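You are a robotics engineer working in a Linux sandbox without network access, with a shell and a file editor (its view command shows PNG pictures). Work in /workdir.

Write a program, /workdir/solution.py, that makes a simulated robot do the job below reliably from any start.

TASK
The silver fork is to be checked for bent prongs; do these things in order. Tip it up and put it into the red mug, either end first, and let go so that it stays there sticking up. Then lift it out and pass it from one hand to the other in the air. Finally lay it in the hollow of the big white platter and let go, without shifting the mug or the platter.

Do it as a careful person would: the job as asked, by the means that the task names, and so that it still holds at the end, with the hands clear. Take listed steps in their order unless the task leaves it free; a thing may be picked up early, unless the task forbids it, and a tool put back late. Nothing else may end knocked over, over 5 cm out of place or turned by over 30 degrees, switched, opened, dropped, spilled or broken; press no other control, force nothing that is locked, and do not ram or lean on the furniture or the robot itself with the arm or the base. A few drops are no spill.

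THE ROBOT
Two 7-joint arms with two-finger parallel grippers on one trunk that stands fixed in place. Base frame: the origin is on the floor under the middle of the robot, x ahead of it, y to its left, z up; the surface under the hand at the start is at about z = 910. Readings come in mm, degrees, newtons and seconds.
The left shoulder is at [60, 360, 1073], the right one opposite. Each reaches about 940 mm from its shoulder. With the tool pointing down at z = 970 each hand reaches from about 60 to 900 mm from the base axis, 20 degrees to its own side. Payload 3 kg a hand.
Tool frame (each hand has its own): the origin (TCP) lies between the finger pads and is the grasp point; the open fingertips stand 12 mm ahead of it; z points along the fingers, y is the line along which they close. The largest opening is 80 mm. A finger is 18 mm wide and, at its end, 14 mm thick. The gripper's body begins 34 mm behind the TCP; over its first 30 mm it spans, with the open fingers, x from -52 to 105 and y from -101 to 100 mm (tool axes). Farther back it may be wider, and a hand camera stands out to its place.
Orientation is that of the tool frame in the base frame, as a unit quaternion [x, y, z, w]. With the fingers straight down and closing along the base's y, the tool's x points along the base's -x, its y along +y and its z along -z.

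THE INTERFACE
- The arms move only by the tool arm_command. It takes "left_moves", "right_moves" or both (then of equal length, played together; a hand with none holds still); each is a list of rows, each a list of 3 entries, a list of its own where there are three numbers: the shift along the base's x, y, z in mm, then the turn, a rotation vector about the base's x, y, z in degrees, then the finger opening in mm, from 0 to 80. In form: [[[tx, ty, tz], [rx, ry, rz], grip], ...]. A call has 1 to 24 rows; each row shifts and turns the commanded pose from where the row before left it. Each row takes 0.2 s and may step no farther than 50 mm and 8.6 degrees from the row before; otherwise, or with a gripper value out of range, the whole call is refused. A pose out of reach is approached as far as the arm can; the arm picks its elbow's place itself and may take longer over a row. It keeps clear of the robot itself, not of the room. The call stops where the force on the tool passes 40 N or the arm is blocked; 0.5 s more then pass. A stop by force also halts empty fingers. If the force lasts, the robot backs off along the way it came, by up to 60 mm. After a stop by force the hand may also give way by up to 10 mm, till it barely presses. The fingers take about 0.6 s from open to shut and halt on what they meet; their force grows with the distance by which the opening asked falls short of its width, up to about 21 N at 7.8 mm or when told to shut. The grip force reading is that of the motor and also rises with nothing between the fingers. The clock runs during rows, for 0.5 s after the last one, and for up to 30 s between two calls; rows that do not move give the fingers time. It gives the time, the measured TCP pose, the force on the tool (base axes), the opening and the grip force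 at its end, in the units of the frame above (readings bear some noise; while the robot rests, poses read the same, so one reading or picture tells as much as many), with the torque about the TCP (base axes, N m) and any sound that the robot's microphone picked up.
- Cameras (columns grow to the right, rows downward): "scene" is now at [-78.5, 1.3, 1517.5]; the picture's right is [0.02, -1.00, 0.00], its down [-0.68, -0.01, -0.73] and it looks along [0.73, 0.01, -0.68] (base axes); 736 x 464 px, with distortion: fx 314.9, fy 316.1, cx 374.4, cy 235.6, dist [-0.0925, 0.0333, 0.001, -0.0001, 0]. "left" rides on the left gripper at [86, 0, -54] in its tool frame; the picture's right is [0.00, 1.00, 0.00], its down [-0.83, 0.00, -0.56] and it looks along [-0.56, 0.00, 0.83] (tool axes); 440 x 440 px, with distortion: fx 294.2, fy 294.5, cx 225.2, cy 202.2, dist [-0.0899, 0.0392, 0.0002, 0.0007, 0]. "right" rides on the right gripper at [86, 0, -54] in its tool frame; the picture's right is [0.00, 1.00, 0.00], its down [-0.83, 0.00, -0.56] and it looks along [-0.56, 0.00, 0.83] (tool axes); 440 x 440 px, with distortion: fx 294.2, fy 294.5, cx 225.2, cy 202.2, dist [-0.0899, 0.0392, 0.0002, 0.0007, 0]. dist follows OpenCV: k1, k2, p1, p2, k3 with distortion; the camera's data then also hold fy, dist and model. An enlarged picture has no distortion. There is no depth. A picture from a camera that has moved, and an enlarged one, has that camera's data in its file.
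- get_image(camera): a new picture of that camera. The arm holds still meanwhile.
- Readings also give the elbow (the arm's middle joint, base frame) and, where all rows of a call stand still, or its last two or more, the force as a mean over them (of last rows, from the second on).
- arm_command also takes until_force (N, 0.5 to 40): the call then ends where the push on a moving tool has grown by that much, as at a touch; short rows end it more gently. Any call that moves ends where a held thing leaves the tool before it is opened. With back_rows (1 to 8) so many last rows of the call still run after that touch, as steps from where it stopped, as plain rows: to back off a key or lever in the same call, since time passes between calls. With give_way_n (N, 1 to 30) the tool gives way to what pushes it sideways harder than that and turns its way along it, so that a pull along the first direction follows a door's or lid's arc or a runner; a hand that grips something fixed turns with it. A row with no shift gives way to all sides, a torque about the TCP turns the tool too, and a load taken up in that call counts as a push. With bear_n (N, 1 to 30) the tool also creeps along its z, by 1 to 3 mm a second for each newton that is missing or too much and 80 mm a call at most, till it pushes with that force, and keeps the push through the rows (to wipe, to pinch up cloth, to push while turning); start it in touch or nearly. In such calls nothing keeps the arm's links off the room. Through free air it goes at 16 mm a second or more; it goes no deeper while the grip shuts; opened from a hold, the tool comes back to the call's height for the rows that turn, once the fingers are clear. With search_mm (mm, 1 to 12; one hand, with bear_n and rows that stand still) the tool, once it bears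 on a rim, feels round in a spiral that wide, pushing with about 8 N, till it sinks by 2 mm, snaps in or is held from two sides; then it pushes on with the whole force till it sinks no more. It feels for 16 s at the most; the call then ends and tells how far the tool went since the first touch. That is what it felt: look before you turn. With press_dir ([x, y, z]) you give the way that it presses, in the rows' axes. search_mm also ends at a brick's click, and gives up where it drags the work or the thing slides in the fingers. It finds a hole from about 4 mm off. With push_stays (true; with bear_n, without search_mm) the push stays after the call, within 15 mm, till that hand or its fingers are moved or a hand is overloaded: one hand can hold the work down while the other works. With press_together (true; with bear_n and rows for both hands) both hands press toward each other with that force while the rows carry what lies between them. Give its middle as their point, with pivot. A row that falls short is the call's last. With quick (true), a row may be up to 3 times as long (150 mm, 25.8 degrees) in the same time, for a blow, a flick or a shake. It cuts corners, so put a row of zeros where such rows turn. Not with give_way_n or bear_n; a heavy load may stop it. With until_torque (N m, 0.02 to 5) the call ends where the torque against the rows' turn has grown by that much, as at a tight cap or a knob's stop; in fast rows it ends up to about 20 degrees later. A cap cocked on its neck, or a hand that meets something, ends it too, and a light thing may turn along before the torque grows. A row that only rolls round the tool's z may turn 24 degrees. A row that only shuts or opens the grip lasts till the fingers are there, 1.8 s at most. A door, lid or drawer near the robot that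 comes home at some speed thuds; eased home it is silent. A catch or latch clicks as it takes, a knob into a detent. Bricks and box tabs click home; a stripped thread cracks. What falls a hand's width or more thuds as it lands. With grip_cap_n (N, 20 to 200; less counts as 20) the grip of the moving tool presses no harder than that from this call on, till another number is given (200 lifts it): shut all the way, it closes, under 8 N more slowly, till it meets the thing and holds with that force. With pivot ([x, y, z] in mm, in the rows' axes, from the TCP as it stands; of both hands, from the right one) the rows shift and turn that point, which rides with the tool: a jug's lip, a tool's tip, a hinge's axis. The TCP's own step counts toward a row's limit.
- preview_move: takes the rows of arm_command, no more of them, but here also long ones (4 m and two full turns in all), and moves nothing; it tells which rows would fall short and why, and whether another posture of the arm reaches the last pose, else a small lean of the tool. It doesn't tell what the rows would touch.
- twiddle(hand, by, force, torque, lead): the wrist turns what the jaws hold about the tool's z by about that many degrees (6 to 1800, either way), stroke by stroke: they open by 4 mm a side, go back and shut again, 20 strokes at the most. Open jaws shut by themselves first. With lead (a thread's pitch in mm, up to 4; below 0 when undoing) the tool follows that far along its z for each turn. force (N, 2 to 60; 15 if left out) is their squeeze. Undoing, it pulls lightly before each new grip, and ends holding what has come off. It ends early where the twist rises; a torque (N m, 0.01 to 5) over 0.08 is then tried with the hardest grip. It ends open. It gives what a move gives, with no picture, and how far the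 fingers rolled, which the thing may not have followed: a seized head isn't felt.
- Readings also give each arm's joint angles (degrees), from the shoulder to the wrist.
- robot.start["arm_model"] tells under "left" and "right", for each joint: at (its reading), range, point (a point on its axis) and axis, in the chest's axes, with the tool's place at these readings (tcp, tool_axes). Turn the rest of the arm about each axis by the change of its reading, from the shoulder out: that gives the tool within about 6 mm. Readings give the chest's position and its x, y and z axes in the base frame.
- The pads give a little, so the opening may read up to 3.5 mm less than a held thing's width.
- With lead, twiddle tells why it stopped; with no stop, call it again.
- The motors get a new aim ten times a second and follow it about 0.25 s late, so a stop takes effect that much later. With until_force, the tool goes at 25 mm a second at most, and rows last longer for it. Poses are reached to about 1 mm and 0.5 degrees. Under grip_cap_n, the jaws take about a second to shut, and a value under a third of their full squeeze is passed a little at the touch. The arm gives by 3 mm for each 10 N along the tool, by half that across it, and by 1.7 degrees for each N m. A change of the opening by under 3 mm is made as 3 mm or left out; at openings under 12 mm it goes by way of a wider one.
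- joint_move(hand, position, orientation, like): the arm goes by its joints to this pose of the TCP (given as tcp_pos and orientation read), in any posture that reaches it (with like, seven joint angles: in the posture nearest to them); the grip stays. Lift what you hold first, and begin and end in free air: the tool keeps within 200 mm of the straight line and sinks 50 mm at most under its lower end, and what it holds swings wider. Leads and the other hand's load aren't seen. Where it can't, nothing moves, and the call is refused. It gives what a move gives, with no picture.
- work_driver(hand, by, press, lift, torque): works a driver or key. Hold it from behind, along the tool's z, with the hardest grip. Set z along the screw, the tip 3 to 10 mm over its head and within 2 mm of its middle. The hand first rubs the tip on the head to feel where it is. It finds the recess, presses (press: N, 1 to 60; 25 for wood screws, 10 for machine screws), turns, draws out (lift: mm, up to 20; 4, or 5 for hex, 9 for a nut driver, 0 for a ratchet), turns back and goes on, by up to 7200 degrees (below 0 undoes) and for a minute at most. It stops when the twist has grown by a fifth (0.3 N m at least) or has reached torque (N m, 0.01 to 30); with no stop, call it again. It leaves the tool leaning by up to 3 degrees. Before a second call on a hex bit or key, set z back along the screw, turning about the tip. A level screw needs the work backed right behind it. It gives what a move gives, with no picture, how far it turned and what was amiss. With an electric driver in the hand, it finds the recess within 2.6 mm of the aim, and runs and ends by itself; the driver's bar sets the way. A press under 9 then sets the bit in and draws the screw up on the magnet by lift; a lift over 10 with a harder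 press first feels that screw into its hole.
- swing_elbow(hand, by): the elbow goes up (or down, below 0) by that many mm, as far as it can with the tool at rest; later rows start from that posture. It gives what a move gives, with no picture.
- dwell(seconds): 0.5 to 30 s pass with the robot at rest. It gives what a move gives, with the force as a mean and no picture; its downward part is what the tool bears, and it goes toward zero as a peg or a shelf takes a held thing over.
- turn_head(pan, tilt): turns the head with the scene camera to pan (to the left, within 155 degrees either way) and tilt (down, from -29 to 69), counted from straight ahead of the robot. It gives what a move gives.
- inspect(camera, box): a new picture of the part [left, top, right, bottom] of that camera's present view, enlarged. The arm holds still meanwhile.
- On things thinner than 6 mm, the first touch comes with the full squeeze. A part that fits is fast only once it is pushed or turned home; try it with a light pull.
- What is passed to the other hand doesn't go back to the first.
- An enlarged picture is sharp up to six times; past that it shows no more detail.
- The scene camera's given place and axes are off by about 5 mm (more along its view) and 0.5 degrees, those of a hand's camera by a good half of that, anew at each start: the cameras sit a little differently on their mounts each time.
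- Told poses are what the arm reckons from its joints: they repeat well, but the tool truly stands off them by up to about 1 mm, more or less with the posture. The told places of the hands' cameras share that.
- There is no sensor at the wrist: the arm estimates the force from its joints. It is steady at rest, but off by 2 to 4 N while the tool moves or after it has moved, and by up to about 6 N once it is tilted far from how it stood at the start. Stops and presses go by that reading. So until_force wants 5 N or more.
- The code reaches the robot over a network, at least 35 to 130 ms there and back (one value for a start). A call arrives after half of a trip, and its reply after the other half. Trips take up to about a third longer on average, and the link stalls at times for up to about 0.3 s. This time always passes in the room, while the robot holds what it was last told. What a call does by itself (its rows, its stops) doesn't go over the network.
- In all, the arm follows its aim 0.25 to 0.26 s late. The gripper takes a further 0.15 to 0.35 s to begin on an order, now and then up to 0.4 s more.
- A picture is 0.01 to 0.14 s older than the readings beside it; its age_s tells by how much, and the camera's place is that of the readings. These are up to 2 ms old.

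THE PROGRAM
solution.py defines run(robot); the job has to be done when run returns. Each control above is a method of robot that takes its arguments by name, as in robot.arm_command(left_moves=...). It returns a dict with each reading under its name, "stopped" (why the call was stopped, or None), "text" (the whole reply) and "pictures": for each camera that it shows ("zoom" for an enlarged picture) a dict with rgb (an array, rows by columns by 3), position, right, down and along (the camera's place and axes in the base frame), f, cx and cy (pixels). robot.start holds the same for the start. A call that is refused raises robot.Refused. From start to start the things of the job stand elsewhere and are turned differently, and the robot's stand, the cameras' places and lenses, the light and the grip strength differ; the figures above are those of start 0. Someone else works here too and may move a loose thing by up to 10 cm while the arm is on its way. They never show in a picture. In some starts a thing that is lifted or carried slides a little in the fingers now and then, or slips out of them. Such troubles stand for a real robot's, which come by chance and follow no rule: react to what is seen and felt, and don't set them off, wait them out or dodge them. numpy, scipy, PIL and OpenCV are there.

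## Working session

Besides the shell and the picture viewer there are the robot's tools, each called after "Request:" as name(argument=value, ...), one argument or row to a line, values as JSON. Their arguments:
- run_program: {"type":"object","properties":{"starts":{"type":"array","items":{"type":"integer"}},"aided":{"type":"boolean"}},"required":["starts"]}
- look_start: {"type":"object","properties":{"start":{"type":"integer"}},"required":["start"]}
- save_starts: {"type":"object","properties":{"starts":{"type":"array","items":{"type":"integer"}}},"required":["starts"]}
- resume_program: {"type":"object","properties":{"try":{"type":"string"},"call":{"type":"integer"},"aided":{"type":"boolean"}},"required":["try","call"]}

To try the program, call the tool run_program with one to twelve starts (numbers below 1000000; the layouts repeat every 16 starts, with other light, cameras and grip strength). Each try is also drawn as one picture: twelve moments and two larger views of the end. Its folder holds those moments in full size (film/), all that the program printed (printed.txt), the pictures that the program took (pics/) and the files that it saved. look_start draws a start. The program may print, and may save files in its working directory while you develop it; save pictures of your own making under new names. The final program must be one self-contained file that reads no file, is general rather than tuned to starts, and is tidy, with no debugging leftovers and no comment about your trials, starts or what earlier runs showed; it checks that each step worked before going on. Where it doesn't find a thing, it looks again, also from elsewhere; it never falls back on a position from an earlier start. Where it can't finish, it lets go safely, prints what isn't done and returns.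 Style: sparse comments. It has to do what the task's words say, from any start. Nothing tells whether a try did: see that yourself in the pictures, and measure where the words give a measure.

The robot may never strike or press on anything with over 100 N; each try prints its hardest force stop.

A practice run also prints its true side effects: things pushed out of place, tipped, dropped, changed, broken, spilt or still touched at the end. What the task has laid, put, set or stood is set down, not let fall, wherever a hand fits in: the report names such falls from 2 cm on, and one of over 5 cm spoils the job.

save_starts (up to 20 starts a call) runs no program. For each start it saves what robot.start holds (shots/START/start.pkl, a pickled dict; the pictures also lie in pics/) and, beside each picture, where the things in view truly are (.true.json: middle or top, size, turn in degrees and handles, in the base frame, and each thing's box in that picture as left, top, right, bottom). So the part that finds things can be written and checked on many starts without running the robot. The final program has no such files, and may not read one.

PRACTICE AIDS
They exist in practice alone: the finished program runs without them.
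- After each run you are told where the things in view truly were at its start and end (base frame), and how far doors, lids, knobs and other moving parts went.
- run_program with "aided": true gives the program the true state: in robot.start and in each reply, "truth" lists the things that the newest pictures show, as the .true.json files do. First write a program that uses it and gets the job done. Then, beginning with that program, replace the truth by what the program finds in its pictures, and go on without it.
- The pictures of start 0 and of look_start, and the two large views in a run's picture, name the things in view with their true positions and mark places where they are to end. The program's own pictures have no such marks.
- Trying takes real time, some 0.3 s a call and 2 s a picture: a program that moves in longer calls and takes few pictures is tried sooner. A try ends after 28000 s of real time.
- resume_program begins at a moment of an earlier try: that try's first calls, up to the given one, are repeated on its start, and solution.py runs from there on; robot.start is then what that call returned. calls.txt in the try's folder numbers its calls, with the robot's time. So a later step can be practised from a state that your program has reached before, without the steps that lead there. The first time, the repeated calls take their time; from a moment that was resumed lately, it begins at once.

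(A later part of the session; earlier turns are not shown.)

```bash
cd /workdir && wc -l src/*.py && cat build.sh && cat src/a_base.py src/b_arm.py
```

```text
  208 src/a_base.py
  369 src/b_arm.py
  160 src/c_view.py
   65 src/d_aided.py
  427 src/d_eyes.py
  378 src/e_job.py
   52 src/explib.py
   17 src/t_drop.py
   14 src/t_skew.py
   88 src/z_debug.py
 1778 total
#!/bin/bash
cd /workdir/src
case $1 in
 aided) cat a_base.py b_arm.py c_view.py d_aided.py e_job.py z_debug.py $2;;
 debug) cat a_base.py b_arm.py c_view.py d_eyes.py e_job.py z_debug.py $2;;
 final) cat a_base.py b_arm.py c_view.py d_eyes.py e_job.py | grep -v '#DBG';;
esac > ../solution.py
python3 -m py_compile ../solution.py
"""Stand the fork in the red mug, pass it from hand to hand, and lay it in the white platter.

Lengths are in mm, angles in degrees, and poses are 4 x 4 matrices in the base frame.
"""
from collections import Counter, namedtuple
from contextlib import suppress
from functools import cached_property
from itertools import product

import cv2
import numpy as np
from numpy.linalg import inv, norm
from scipy import ndimage
from scipy.linalg import block_diag
from scipy.spatial.transform import Rotation

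COUNTER = 910.0
X, Y, Z = np.eye(3)

MUG_RADIUS, MUG_INNER, MUG_HEIGHT, MUG_FLOOR = 39.0, 35.5, 95.0, 7.0
MUG_HANDLE = np.array([[45, 0, 78], [57, 0, 79], [67, 0, 70], [71, 0, 54], [67, 0, 38],
                       [58, 0, 26], [46, 0, 18]], float)
PLATTER_AXES, PLATTER_HEIGHT, PLATTER_FLOOR = np.array([180.0, 123.0]), 28.0, 7.0
PLATTER_HOLLOW = 0.63
BOTTLE_RADIUS, BOTTLE_HEIGHT, TOWEL_HEIGHT = 45.0, 230.0, 6.0

# The fork's frame: x toward the prongs, z out of its face, the origin under its middle.
# Columns: place along x, height of the spine, half width.
FORK_PROFILE = np.array([
    [-97.5, 3.5, 1.5], [-96, 3.3, 3.6], [-92, 3.0, 5.2], [-78, 2.5, 5.1], [-60, 4.5, 4.7],
    [-40, 7.2, 4.2], [-20, 9.7, 3.3], [0, 11.6, 2.5], [10, 12.2, 2.4], [16, 12.0, 3.0],
    [22, 11.0, 5.3], [30, 8.5, 9.0], [40, 5.0, 11.5], [47, 3.0, 12.0], [60, 1.7, 11.8],
    [70, 4.0, 11.7], [80, 9.5, 11.6], [90, 16.0, 11.5], [97.5, 21.0, 11.4]])

OPEN, SHUT, EMPTY_WIDTH, FLAT_WIDTH = 32.0, 0.0, 1.2, 3.7
HAND_CAMERA, HAND_CAMERA_TILT = np.array([86.0, 0, -54]), 34.0


class Setback(Exception):
    """A step did not work; the job goes on from what is then seen."""


class Mishap(Setback):
    """A thing was moved or has slipped, which says nothing against the way that was tried."""


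class NoPlan(Setback):
    """No reachable and clear way to do a step."""


# ---------------------------------------------------------------- geometry

def unit(v):
    return v / np.maximum(norm(v, axis=-1, keepdims=True), 1e-9)


def vectors(*components):
    return np.stack(np.broadcast_arrays(*components), -1).astype(float)


def lattice(*ranges):
    return vectors(*np.meshgrid(*ranges, indexing="ij")).reshape(-1, len(ranges))


def circle(radii, height, angles):
    angles = np.radians(angles)
    return vectors(*(np.multiply(radii, vectors(np.cos(angles), np.sin(angles))).T), height)


def shift(v):
    pose = np.tile(np.eye(4), np.shape(v)[:-1] + (1, 1))
    pose[..., :3, 3] = v
    return pose


def turn(v):
    pose = np.tile(np.eye(4), np.shape(v)[:-1] + (1, 1))
    pose[..., :3, :3] = Rotation.from_rotvec(v, degrees=True).as_matrix()
    return pose


def twist(v):
    return shift(v[..., :3]) @ turn(v[..., 3:])


def upright(x, y, yaw):
    return shift(vectors(x, y, COUNTER)) @ turn(vectors(0, 0, yaw))


def apply(pose, points):
    moved = np.atleast_2d(points) @ pose[..., :3, :3].swapaxes(-1, -2) + pose[..., None, :3, 3]
    return moved[..., 0, :] if np.ndim(points) == 1 else moved


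def difference(start, goal):
    """Shift and rotation vector, in base axes, that lead from one pose to another."""
    rotation = Rotation.from_matrix(goal[..., :3, :3] @ start[..., :3, :3].swapaxes(-1, -2))
    return goal[..., :3, 3] - start[..., :3, 3], rotation.as_rotvec(degrees=True)


def heading(v):
    return np.degrees(np.arctan2(v[1], v[0]))


def spine(s):
    return vectors(s, 0, np.interp(s, FORK_PROFILE[:, 0], FORK_PROFILE[:, 1]))


def half_width(s):
    return np.interp(s, FORK_PROFILE[:, 0], FORK_PROFILE[:, 2])


def balls(xs, ys, zs, radius):
    return lattice(xs, ys, zs, [radius])


def carry(pose, spheres):
    centres = apply(pose, spheres[:, :3])
    return np.concatenate([centres, np.broadcast_to(spheres[:, 3:], centres[..., :1].shape)], -1)


def gap_between(some, others):
    apart = norm(some[..., :, None, :3] - others[..., None, :, :3], axis=-1)
    return (apart - some[..., :, None, 3] - others[..., None, :, 3]).min((-1, -2))


def finger_balls(opening):
    tips, knuckles = opening / 2 + 7, opening / 2 + 14
    return np.vstack([balls([-3, 3], [-tips, tips], [5, -5], 7.5),
                      balls([0], [-knuckles, knuckles], [-17, -28], 12)])


STATIONS = np.linspace(-97.5, 97.5, 27)
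FORK_BALLS = np.column_stack([spine(STATIONS), half_width(STATIONS)])
FACE_DOWN = shift(Z * 13.6) @ turn(X * 180) @ turn(Y * 5.1)
HAND_BALLS = np.vstack([
    balls([-10, 10], np.linspace(-90, 90, 11), [-44], 11.5),
    balls([0], np.linspace(-84, 84, 8), [-62, -86], 22),
    balls([-40], [-8, 8], [-58, -72], 14),
    balls([93], [0], [-66], 21), balls([65], [0], [-80], 10), balls([45], [0], [-90], 12),
    balls([0], [-65, 65], [-118], 24), balls([0], [0], [-130, -165, -205, -250], 49)])


class World:
    """Where the things were last seen, and how near a body comes to them."""

    def __init__(self):
        self.mug = self.platter = self.bottle = self.fork = None
        self.fork_lost_at = None
        self.spots = np.zeros((0, 3))
        self.towel_corners = np.zeros((2, 2))

    def on_towel(self, points, margin=0.0):
        low, high = self.towel_corners
        return ((points[..., :2] > low - margin) & (points[..., :2] < high + margin)).all(-1)

    def platter_radius(self, points):
        return norm(apply(inv(self.platter), points)[..., :2] / PLATTER_AXES, axis=-1)

    def surface(self, points):
        heights = COUNTER + TOWEL_HEIGHT * self.on_towel(points)
        if self.platter is None:
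            return heights
        return heights + np.interp(self.platter_radius(points), [PLATTER_HOLLOW, 1, 1.001],
                                   [PLATTER_FLOOR, PLATTER_HEIGHT, 0])

    def settled(self, forks):
        """Level forks, pitched and raised so that they rest on what lies under them."""
        stations, pitches = STATIONS[::2], np.arange(-25.0, 26.0)
        points = apply(forks, spine(stations))
        lacks = self.surface(points) + 2 - points[..., 2]
        rises = np.array([(lacks - stations * np.sin(pitch)).max(-1) for pitch in np.radians(pitches)])
        pitch = np.cross(forks[:, :3, 0], Z) * pitches[rises.argmin(0), None]
        places = forks[:, :3, 3]
        return shift(places + np.outer(rises.min(0), Z)) @ turn(pitch) @ shift(-places) @ forks

    def thing_gap(self, spheres):
        points, radii = spheres[..., :3], spheres[..., 3]
        gaps = [np.full(radii.shape[:-1], 500.0)]
        for pose, radius, height in ((self.mug, MUG_RADIUS, MUG_HEIGHT),
                                     (self.bottle, BOTTLE_RADIUS, BOTTLE_HEIGHT)):
            if pose is not None:
                aside = norm(points[..., :2] - pose[:2, 3], axis=-1) - radius
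                above = points[..., 2] - pose[2, 3] - height
                gaps.append((np.hypot(aside.clip(0), above.clip(0)) - radii).min(-1))
        if self.mug is not None:
            gaps.append(gap_between(spheres, carry(self.mug, np.insert(MUG_HANDLE, 3, 8, 1))))
        if self.platter is not None:
            aside = (self.platter_radius(points) - 1) * PLATTER_AXES[1]
            above = points[..., 2] - COUNTER - PLATTER_HEIGHT
            gaps.append((np.hypot(aside, above) - radii).min(-1))
        return np.min(gaps, 0)

    def gap(self, spheres):
        above = spheres[..., 2] - spheres[..., 3] - self.surface(spheres[..., :3])
        return np.minimum(above.min(-1), self.thing_gap(spheres))

    def in_mug(self, fork):
        low, high = sorted(apply(fork, spine([-97.5, 97.5])), key=lambda end: end[2])
        return (norm(low[:2] - self.mug[:2, 3]) < MUG_RADIUS + 5 and low[2] < COUNTER + 35
                and high[2] > COUNTER + MUG_HEIGHT + 30)

    def in_hollow(self, fork):
        points = apply(fork, spine([0, -97.5, 97.5]))
        radii = self.platter_radius(points)
        return radii[0] < 0.35 and radii.max() < 0.9 and points[:, 2].max() < COUNTER + 50


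# ---------------------------------------------------------------- arms

class Chain:
    """An arm's kinematics, for many postures at once."""

    ELBOW_STRETCHED = 38.0

    def __init__(self, model, chest):
        self.home = np.array(model["at"], float)
        self.low, self.high = np.array(model["range"], float).T
        self.low[3] = self.ELBOW_STRETCHED
        self.points = apply(chest, np.array(model["point"], float))
        self.axes = unit(np.array(model["axis"], float)) @ chest[:3, :3].T
        tool = shift(model["tcp"])
        tool[:3, :3] = np.transpose(model["tool_axes"])
        self.tool = chest @ tool

    def may_reach(self, goals):
        """A quick test: can the wrist, circling the tool's axis, come near enough to the shoulder?"""
        shoulder, elbow, wrist = self.points[[1, 3, 4]]
        reach = norm(elbow - shoulder) + norm(wrist - elbow)
        wrist, shoulder = apply(inv(self.tool), wrist), apply(inv(goals), shoulder)
        aside = norm(shoulder[..., :2], axis=-1) - norm(wrist[:2])
        return np.hypot(aside, shoulder[..., 2] - wrist[2]) < reach - 5

    def forward(self, postures):
        pose = np.tile(np.eye(4), (len(postures), 1, 1))
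        points, axes = [], []
        for point, axis, angle in zip(self.points, self.axes, (postures - self.home).T):
            points.append(apply(pose, point))
            axes.append(pose[:, :3, :3] @ axis)
            joint = np.tile(np.eye(4), (len(postures), 1, 1))
            joint[:, :3, :3] = Rotation.from_rotvec(np.outer(angle, axis), degrees=True).as_matrix()
            joint[:, :3, 3] = point - joint[:, :3, :3] @ point
            pose = pose @ joint
        return pose @ self.tool, np.stack(points, 1), np.stack(axes, 1)

    def strain(self, postures):
        """Cost of nearness to the joint limits and of a twisted arm, and its slope."""
        under, over = np.exp((self.low - postures) / 12), np.exp((postures - self.high) / 12)
        twist = np.array([0, 0, 1, 0, 0.3, 0, 0]) * postures / 150 ** 2
        return (under + over + twist * postures).sum(-1), (over - under) / 12 + 2 * twist

    def solve(self, goals, postures, steps=40):
        """Postures for the goals, and their strain (infinite where a goal isn't reached)."""
        lever = 250.0
        for step in range(steps):
            tool, points, axes = self.forward(postures)
            offset, rotation = difference(tool, goals)
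            error = np.hstack([np.degrees(offset / lever), rotation])
            sweep = np.cross(axes, tool[:, None, :3, 3] - points) / lever
            columns = np.concatenate([sweep, axes], -1)
            ease = (-150 * self.strain(postures)[1]).clip(-5, 5) * (step < steps - 5)
            rest = error - np.einsum("nj,njk->nk", ease, columns)
            damped = columns.swapaxes(1, 2) @ columns + 1e-3 * np.eye(6)
            change = ease + (columns @ np.linalg.solve(damped, rest[..., None]))[..., 0]
            change /= np.maximum(np.abs(change).max(1, keepdims=True) / 20, 1)
            postures = (postures + change).clip(self.low + 5, self.high - 5)
        reached = (norm(offset, axis=1) < 1) & (norm(rotation, axis=1) < 0.5)
        return postures, np.where(reached, self.strain(postures)[0], np.inf)

    def body(self, postures):
        """Spheres that cover the hand, the wrist and the forearm."""
        tool, points, axes = self.forward(postures)
        elbow, wrist = points[:, 3], points[:, 4]
        back = axes[:, 4] * np.sign(((elbow - wrist) * axes[:, 4]).sum(-1, keepdims=True))
        forearm = np.tile(np.eye(4), (len(postures), 1, 1))
        forearm[:, :3] = np.stack([back, axes[:, 5], np.cross(back, axes[:, 5]), wrist], -1)
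        links = np.vstack([balls([0, 60, 120, 180], [-65, 0, 65], [0], 56),
                           balls([240, 300, 360], [0], [0], 70)])
        return np.concatenate([carry(tool, HAND_BALLS), carry(forearm, links)], 1)


class Link:
    """The robot's controls, and its latest readings."""

    def __init__(self, robot):
        self.robot = robot
        self.readings = dict(robot.start)

    def call(self, control, **arguments):
        try:
            reply = getattr(self.robot, control)(**arguments)
        except self.robot.Refused as refusal:
            raise Setback(f"{control} was refused: {refusal}") from refusal
        self.readings.update(reply)
        return reply


class Hand:
    def __init__(self, link, world, name):
        self.link, self.world, self.name = link, world, name
        chest = shift(link.readings["chest position"])
        chest[:3, :3] = np.transpose(link.readings["chest axes"])
        self.chain = Chain(link.readings["arm_model"][name], chest)
        self.shoulder = self.chain.points[1]
        self.side = np.sign(self.shoulder[1])
        self.opening = float(np.clip(round(self.width), 0, 80))
        self.other = None
        self.held = None  # the fork's pose in the tool frame
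        self.way_out = []  # poses that lead from the work at hand back to free air

    @property
    def pose(self):
        pose = shift(self.link.readings[f"{self.name}_tcp_pos"])
        pose[:3, :3] = Rotation.from_quat(self.link.readings[f"{self.name}_orientation"]).as_matrix()
        return pose

    @property
    def posture(self):
        return np.array(self.link.readings[f"{self.name}_joint angles"], float)

    @property
    def width(self):
        return self.link.readings[f"{self.name}_width"]

    def body(self):
        return np.vstack([self.chain.body(self.posture[None])[0],
                          carry(self.pose, finger_balls(self.width))])

    def weigh(self, paths, clear=6.0):
        """For each path of tool poses, its cost and the best posture to begin it in."""
        paths = np.asarray(paths)
        costs, firsts = np.full(len(paths), np.inf), np.zeros((len(paths), 7))
        poses = np.concatenate([paths, (paths[:, 1:] + paths[:, :-1]) / 2], 1)
        hand = carry(poses, HAND_BALLS)
        fingers = self.world.thing_gap(carry(poses, finger_balls(OPEN))).min(1)
        things = np.minimum(self.world.thing_gap(hand).min(1), fingers + 5)
        usable = np.flatnonzero((np.minimum(self.world.gap(hand).min(1), things) > clear)
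                                & self.chain.may_reach(paths).all(1))
        if not len(usable):
            return costs, firsts
        rolls = np.linspace(self.chain.low[6] + 45, self.chain.high[6] - 45, 3)
        for seed in [self.posture] + [[15, 15, 0, 105, 0, 60, roll] for roll in rolls]:
            first, strain = self.chain.solve(paths[usable, 0], np.tile(seed, (len(usable), 1)))
            postures = first
            for goals in paths[usable].swapaxes(0, 1):
                postures, further = self.chain.solve(goals, postures, steps=10)
                links = self.chain.body(postures)[:, len(HAND_BALLS):]
                strain = np.where(self.world.gap(links) > 10, np.maximum(strain, further), np.inf)
            apart = gap_between(links, self.other.body()).clip(0)
            cost = (strain + np.abs(first - self.posture).max(1) / 1500
                    + 2 * np.exp(-things[usable] / 10) + 4 * np.exp(-apart / 35))
            better = cost < costs[usable]
            costs[usable[better]], firsts[usable[better]] = cost[better], first[better]
        return costs, firsts

    def check(self, reply, goal=None):
        if self.held is not None and self.width < EMPTY_WIDTH:
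            self.held, self.world.fork_lost_at = None, (self.pose @ self.held)[:3, 3]
            raise Mishap(f"the fork slipped out of the {self.name} hand")
        if goal is not None:
            offset, rotation = difference(self.pose, goal)
            if norm(offset) > 5 or norm(rotation) > 3:
                raise Setback(f"the {self.name} hand fell short: {reply['stopped']}")

    def rows(self, goals, step):
        rows = []
        for start, goal in zip([self.pose, *goals], goals):
            offset, rotation = difference(start, goal)
            count = int(max(norm(offset) / step, norm(rotation) / 6)) + 1
            rows += [[(offset / count).tolist(), (rotation / count).tolist(), self.opening]] * count
        return rows

    def play(self, rows, **options):
        for first in range(0, len(rows), 24):
            moves = {f"{self.name}_moves": rows[first:first + 24]}
            reply = self.link.call("arm_command", **moves, **options)
            self.check(reply)
            if reply["stopped"]:
                break
        return reply

    def pause(self, count):
        return [[[0, 0, 0], [0, 0, 0], self.opening]] * count

    def glide(self, *goals, step=20.0):
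        """Straight moves through the goals."""
        self.check(self.play(self.rows(goals, step) + self.pause(1)), goals[-1])

    def withdraw(self):
        if self.way_out:
            goals, self.way_out = self.way_out, self.way_out[-1:]
            stopped = self.play(self.rows(goals, 12) + self.pause(1))["stopped"]
            self.way_out = []
            if stopped:
                raise Setback(f"the {self.name} hand was stopped: {stopped}")

    def settle(self, depth, lowest=0.0):
        """Feels for what is below, and comes just clear of it so that the fingers can move."""
        touched = self.play(self.rows([shift(-Z * depth) @ self.pose], 1.5), until_force=6)["stopped"]
        self.glide(shift(Z * max(1.8 if touched else 0, lowest - self.pose[2, 3])) @ self.pose)

    def grip(self, opening):
        if opening != self.opening or abs(self.width - opening) > 3:
            self.opening = opening
            self.play(self.pause(4 + int(abs(self.width - opening) / 30)))

    def head_for(self, paths, dislikes, purpose):
        """Goes through free air to the beginning of the best path, and tells which that is."""
        costs, firsts = self.weigh(paths)
        costs = costs + dislikes
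        for index in np.argsort(costs)[:min(8, np.isfinite(costs).sum())]:
            route = self.clearest_route(paths[index][0], firsts[index])
            if route:
                print('   go', self.name, purpose, round(costs[index], 2), firsts[index].round().astype(int).tolist())  #DBG
                self.travel(route, paths[index][0])
                return index
        raise NoPlan(f"the {self.name} hand has no way to {purpose}")

    def routes(self, goal, posture):
        def raised(pose, seed, rise, leans):
            inward = unit((self.shoulder - pose[:3, 3]) * (X + Y))
            goals = shift((Z + np.outer(leans, inward)) * rise) @ pose
            postures, strain = self.chain.solve(goals, np.tile(seed, (len(leans), 1)), steps=20)
            return list(postures[np.isfinite(strain)][:1]) if rise else []

        for leans in ((0, 0.5), (1, 2)):
            for leave, arrive in sorted(product((0, 60, 130, 200), repeat=2), key=sum):
                yield [self.posture, *raised(self.pose, self.posture, leave, leans),
                       *raised(goal, posture, arrive, leans), posture]

    def clearest_route(self, goal, posture):
        """Postures that lead over whatever stands in the way, or None."""
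        load, others = finger_balls(self.opening), self.other.body()
        if self.held is not None:
            load = np.vstack([load, carry(self.held, FORK_BALLS)])
        elif self.other.held is not None:
            others = np.vstack([others, carry(self.other.pose @ self.other.held, FORK_BALLS)])
        elif self.world.fork is not None:
            others = np.vstack([others, carry(self.world.fork, FORK_BALLS)])
        best, best_spare = None, -30
        for route in self.routes(goal, posture):
            postures = np.vstack([np.linspace(a, b, 16) for a, b in zip(route, route[1:])])
            tools = self.chain.forward(postures)[0]
            body = np.concatenate([self.chain.body(postures), carry(tools, load)], 1)
            gaps = np.minimum(self.world.gap(body), gap_between(body, others))
            gone = np.cumsum([0, *norm(np.diff(body[..., :3], axis=0), axis=-1).max(1)])
            wanted = np.minimum(gaps[0] + gone / 3, gaps[-1] + (gone[-1] - gone) / 3)
            spare = (gaps + 4 - np.minimum(wanted, 48)).min()
            if spare >= 0:
                return route
            if spare > best_spare and gaps.min() > min(14, gaps[0] - 3, gaps[-1] - 3):
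                best, best_spare = route, spare
        return best

    def travel(self, route, goal):
        stops = np.vstack([np.linspace(a, b, int(np.abs(b - a).max() / 75) + 2)[1:]
                           for a, b in zip(route, route[1:])])
        for stop, pose in zip(stops, [*self.chain.forward(stops)[0][:-1], goal]):
            reply = self.link.call(
                "joint_move", hand=self.name, position=pose[:3, 3].tolist(), like=stop.tolist(),
                orientation=Rotation.from_matrix(pose[:3, :3]).as_quat().tolist())
            self.check(reply, pose)

    def go(self, goal):
        offset, rotation = difference(self.pose, goal)
        if norm(offset) > 3 or norm(rotation) > 2:
            self.head_for([[goal]], 0, "get out of the way")


# ---------------------------------------------------------------- ways to hold and set the fork

def grasp(s, slant, flip, depth):
    """Tool pose in the fork's frame, closing across the handle at s.

    At slant 0 the fingers point at the prongs, at 90 onto the face. The spine passes
    depth ahead of the TCP, and flip (0 or 180) picks the camera's side.
    """
    outward = Z * np.sign(np.sin(np.radians(slant)))
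    return shift(spine(s) + outward * depth) @ turn(Y * (90 + slant)) @ turn(Z * flip)


def grasps(places, slants, depth):
    """Those of the grasps that keep the hand's body off the fork, by their parameters."""
    every = {option: grasp(*option, depth) for option in product(places, slants, (0, 180))}
    return {option: tool for option, tool in every.items()
            if gap_between(carry(tool, HAND_BALLS), FORK_BALLS) > 4}


def grasp_gaps(tool, others):
    """How far a hand on the fork stays from a second one that comes in to each of other grasps."""
    body = np.vstack([HAND_BALLS, finger_balls(10), finger_balls(OPEN)])
    return np.min([gap_between(carry(others @ shift(-Z * back), body), carry(tool, body))
                   for back in (0, 30)], 0)


def centred(held, flat=False):
    """The fork as the closing pads leave it: midway between them, by its edges or else flat."""
    pinch = apply(held, spine(inv(held)[0, 3]))
    across = held[:3, 2 if flat else 1]
    axis = np.cross(across, Y) * np.copysign(1, across[1])
    skew = unit(axis) * np.degrees(np.arcsin(min(norm(axis), 1)))
    return shift(pinch * (X + Z)) @ turn(skew) @ shift(-pinch) @ held


def fingertip_drop(tool):
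    """How far the lowest corner of the fingers lies under the TCP."""
    return 12 * abs(tool[2, 2]) + 9 * abs(tool[2, 0])


def lying_grasp(world, fork, s, slant, flip, skew=0):
    """A grasp from above. If it is askew, the closing fingers swing the fork round."""
    point = apply(fork, spine(s))
    tool = turn(Z * (heading(fork[:, 0]) + skew)) @ turn(Y * (90 + slant)) @ turn(Z * flip)
    lowest = max(point[2] - 10, world.surface(point))
    tool[:3, 3] = [point[0], point[1], lowest + fingertip_drop(tool)]
    return tool


def opening_for(s, skew):
    return float(np.clip(20 + 2 * half_width(s) + 0.013 * skew ** 2, OPEN, 80))


def swings_freely(world, fork, s, slant, flip, skew):
    tool = lying_grasp(world, fork, s, slant, flip, skew)
    turns = turn(np.outer([skew / 2, skew], Z))
    swung = carry(shift(tool[:3, 3]) @ turns @ shift(-tool[:3, 3]) @ fork, FORK_BALLS)
    return (world.thing_gap(carry(tool, finger_balls(opening_for(s, skew)))) > 4
            and world.thing_gap(swung).min() > 2
            and (swung[..., 2] > world.surface(swung[..., :3]) - 4).all())


def seen_end_on(tool):
    """Whether the hand's camera looks along the handle on its way to this grasp."""
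    sights = unit(spine(-55) - apply(tool, HAND_CAMERA - np.outer([42, 85], Z)))
    return np.abs(sights[:, 0]).max() > np.cos(np.radians(25))


def laying_path(hand, place, held):
    """Tool poses over and at a place for the fork, with the side that it is held from on top."""
    face = FACE_DOWN if held[2, 2] > 0 else np.eye(4)
    tool = place @ face @ inv(centred(held, flat=abs(held[1, 2]) > 0.7))
    inward = unit((hand.shoulder - tool[:3, 3]) * (X + Y))
    return [shift(Z * 75 + inward * 25) @ tool, shift(Z * 20) @ tool, tool]


def leaning_fork(mug, bearing, roll, foot):
    """The fork with its prongs on the mug's floor, foot off the axis, and its neck at the rim."""
    leans = np.arange(0.0, 50.0)
    poses = np.array([shift([-foot, 0, MUG_FLOOR + 4]) @ turn(Y * (90 + lean)) @ turn(X * roll)
                      @ shift(-spine(97.5)) for lean in leans])
    lines = apply(poses, spine(STATIONS[::-1]))
    at_rim = np.array([np.interp(MUG_HEIGHT, line[:, 2], line[:, 0]) for line in lines])
    resting = poses[np.abs(at_rim - MUG_INNER + 5).argmin()]
    return upright(*mug[:2, 3], bearing) @ resting


def way_out_of_mug(mug, fork, *heights):
    """Shifts that bring a standing fork's lower end to the mug's axis, at heights over the rim."""
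    down = -np.sign(fork[2, 0])
    end = apply(fork, spine([97.5 * down, 58 * down]))
    middle = (mug[:3, 3] - end.mean(0)) * (X + Y) + Z * (COUNTER + MUG_HEIGHT - end[0, 2])
    return shift(middle + np.outer(heights, Z))


def backed_off(tool, fork, distance):
    """The tool drawn off the fork's handle, back along its fingers and away from the prongs."""
    return shift(-distance * unit(tool[:3, 2] + 0.6 * fork[:3, 0])) @ tool


def watch_pose(eye, target):
    """The tool pose that puts its camera at eye, looking at target."""
    sight = unit(np.subtract(target, eye))
    dip = np.degrees(np.arcsin(-sight[2]))
    return (shift(eye) @ turn(Z * heading(sight)) @ turn(Y * (90 + dip + HAND_CAMERA_TILT))
            @ shift(-HAND_CAMERA))
```

```bash
cd /workdir && cat src/c_view.py
```

```text
# ---------------------------------------------------------------- pictures

def wire(points, radius=0.0, breadth=0.0):
    """Outline samples along a curve: point, tangent, signed radius and signed breadth along y."""
    points = np.asarray(points, float)
    curve = np.hstack([points, unit(np.gradient(points, axis=0))])
    sides = (-1, 1) if np.any(radius) else (1,)
    return np.vstack([vectors(*curve.T, side * radius, side * breadth) for side in sides])


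def fork_wires():
    body, tines = np.linspace(-90, 46, 35), np.linspace(55, 94, 6)
    lanes = np.array([-10.1, -3.4, 3.4, 10.1])
    return np.vstack([
        wire(spine(body), 1.3, half_width(body) - 1.3),
        wire(circle(5.2, 3.3, np.linspace(125, 235, 8)) - X * 92.3),
        wire(spine(51) + np.outer([-7.5, -6, -0.7, 0.7, 6, 7.5], Y)),
        wire(spine(97.5) + np.outer(lanes, Y)),
        *(wire(spine(tines) + Y * lane, 1.2) for lane in lanes)])


def mug_wires():
    around = np.arange(0, 360, 10)
    return np.vstack([
        wire(np.outer(np.linspace(10, 88, 14), Z), MUG_RADIUS),
        wire(circle(MUG_RADIUS - 1.5, MUG_HEIGHT, around)), wire(circle(MUG_RADIUS - 1, 2, around))])


def finger_wires():
    lines = np.array([[[9, 41, 10.3], [9, 49, 10.3]], [[9, 50, 8], [9, 50, -3]],
                      [[9, 33.2, -3], [9, 33.2, -12]], [[9, 35, -14], [9, 39, -14]]])
    return np.vstack([wire(np.linspace(*line * [1, side, 1], 10))
                      for line in lines for side in (-1, 1)])


FORK_WIRES, MUG_WIRES, FINGER_WIRES = fork_wires(), mug_wires(), finger_wires()
HANDLE_SKETCH = wire(spine(np.linspace(-90, 10, 9)))
FORK_SKETCH = np.vstack([HANDLE_SKETCH] + [
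    wire(spine(STATIONS[17::2]) + np.outer(half_width(STATIONS[17::2]) - 1, Y * side))
    for side in (-1, 1)] + [wire(spine([62, 76, 90]))])
BEYOND_FORK = wire(vectors([-165, -145, -125, 125, 145, 165], 0, 5))
PLATTER_WIRES = wire(circle(PLATTER_AXES, PLATTER_HEIGHT - 1, np.arange(0, 360, 4)))


def outline(wires, poses, eye):
    """Points, tangents and normals of a thing's outline as seen from eye, in the base frame."""
    rotation = poses[..., :3, :3]
    local_eye = (eye - poses[..., None, :3, 3]) @ rotation
    normals = unit(np.cross(wires[:, 3:6], wires[:, :3] - local_eye))
    points = wires[:, :3] + normals * (wires[:, 6:7] + wires[:, 7:8] * np.abs(normals[..., 1:2]))
    back = rotation.swapaxes(-1, -2)
    return apply(poses, points), wires[:, 3:6] @ back, normals @ back


def blurred(image, sigma):
    if np.iscomplexobj(image):
        return blurred(image.real.copy(), sigma) + 1j * blurred(image.imag.copy(), sigma)
    return cv2.GaussianBlur(image, (0, 0), sigma)


class View:
    """A camera's place and lens, its picture, and what stands in its way."""

    def __init__(self, picture, camera):
        self.rgb, self.camera = picture["rgb"].astype(np.float32), camera
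        self.told = shift(picture["position"])
        self.told[:3, :3] = np.column_stack([picture[axis] for axis in ("right", "down", "along")])
        self.pose = self.told
        self.focal = np.array([picture["f"], picture.get("fy", picture["f"])])
        self.centre = np.array([picture["cx"], picture["cy"]])
        self.distortion = picture.get("dist")
        self.size = np.array(self.rgb.shape[1::-1])
        self.blockers, self.mug = np.zeros((0, 4)), None

    @property
    def eye(self):
        return self.pose[:3, 3]

    @cached_property
    def edges(self):
        """Per pixel, the doubled direction of an edge as a complex number of size up to 1."""
        image = blurred(np.log(self.rgb + 25), 0.8)
        slope = (cv2.Scharr(image, -1, 1, 0) + 1j * cv2.Scharr(image, -1, 0, 1)) / 32
        doubled = -(slope ** 2).mean(-1)
        strength = np.sqrt(np.abs(doubled))
        crest = (strength - 0.8 * blurred(strength, 2.5)).clip(0)
        weight = crest ** 2 / (crest ** 2 + (0.002 + np.median(strength) / 2) ** 2)
        return doubled / (np.abs(doubled) + 1e-12) * weight

    def soft_edges(self, blur, near):
        """The edges spread over blur mm at the distance of the point near."""
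        sigma = max(blur * self.focal[0] / norm(near - self.eye), 1.0)
        field = blurred(self.edges, sigma) * sigma * 1.2
        return field / np.maximum(np.abs(field), 1)

    def tinted(self, channel, share):
        others = np.delete(self.rgb, channel, -1).max(-1)
        excess = (self.rgb[..., channel] - others) / (self.rgb[..., channel] + 25)
        return blurred((excess > share).astype(np.float32), 1.0)

    def project(self, points):
        local = (points - self.eye) @ self.pose[:3, :3]
        flat = local[..., :2] / np.maximum(local[..., 2:], 1e-3)
        if self.distortion is not None:
            k1, k2, p1, p2, k3 = self.distortion
            x, y = np.moveaxis(flat.clip(-3, 3), -1, 0)
            r = x * x + y * y
            scale = 1 + r * (k1 + r * (k2 + r * k3))
            flat = np.stack([x * scale + 2 * p1 * x * y + p2 * (r + 2 * x * x),
                             y * scale + 2 * p2 * x * y + p1 * (r + 2 * y * y)], -1)
        return flat * self.focal + self.centre

    def frames(self, pixels):
        return ((pixels > 1) & (pixels < self.size - 2)).all(-1)

    def sample(self, image, pixels):
        columns, rows = np.moveaxis(pixels.clip(0, self.size - 1).round().astype(int), -1, 0)
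        return (image[rows, columns].T * self.frames(pixels).T).T

    def support(self, edges, points, tangents):
        """How well the edges at the points run along the tangents, from -1 to 1."""
        pixels = self.project(points)
        direction = unit(self.project(points + tangents) - pixels) @ [1, -1j]
        return (self.sample(edges, pixels) * direction ** 2).real

    def score(self, edges, wires, poses):
        tangents = wires[:, 3:6] @ poses[:, :3, :3].swapaxes(1, 2)
        return self.support(edges, apply(poses, wires[:, :3]), tangents).mean(1)

    def lines(self, edges, points, count):
        """Some of the points that lie on an edge, and the edge's heading there."""
        field = self.sample(edges, self.project(points))
        chosen = np.flatnonzero(np.abs(field) > 0.5)
        chosen = np.random.default_rng(0).permutation(chosen[self.sees(points[chosen])])[:count]
        points, along = points[chosen], np.sqrt(field[chosen])
        stretch = np.stack([self.project(points + axis) - self.project(points) for axis in (X, Y)], -1)
        flat = np.linalg.solve(stretch, vectors(along.real, along.imag)[..., None])
        return points, heading(flat[..., 0].T)

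    def sees(self, points):
        rays, centres = points - self.eye, self.blockers[:, :3] - self.eye
        along = unit(rays) @ centres.T
        hidden = (((centres ** 2).sum(1) - along ** 2 < self.blockers[:, 3] ** 2)
                  & (along > self.blockers[:, 3]) & (along < norm(rays, axis=-1, keepdims=True)))
        return self.frames(self.project(points)) & ~hidden.any(-1) & ~self.behind_mug(points)

    def sees_across(self, points, tangents):
        return self.sees(points) & (np.abs((unit(points - self.eye) * tangents).sum(-1)) < 0.95)

    def behind_mug(self, points):
        if self.mug is None:
            return np.zeros(points.shape[:-1], bool)
        start, ray = points - self.mug[:3, 3], self.eye - points
        to_rim = ((MUG_HEIGHT - start[..., 2:]) / np.maximum(ray[..., 2:], 1e-6)).clip(0, 1)
        start, ray = start[..., :2], ray[..., :2]
        nearest = (-(start * ray).sum(-1, keepdims=True) / (ray ** 2).sum(-1, keepdims=True))
        least, first, last = (norm(start + ray * t, axis=-1) for t in (nearest.clip(0, to_rim), 0, to_rim))
        return (to_rim[..., 0] > 0) & (least < MUG_RADIUS - 2) & (np.maximum(first, last) > MUG_INNER)
```

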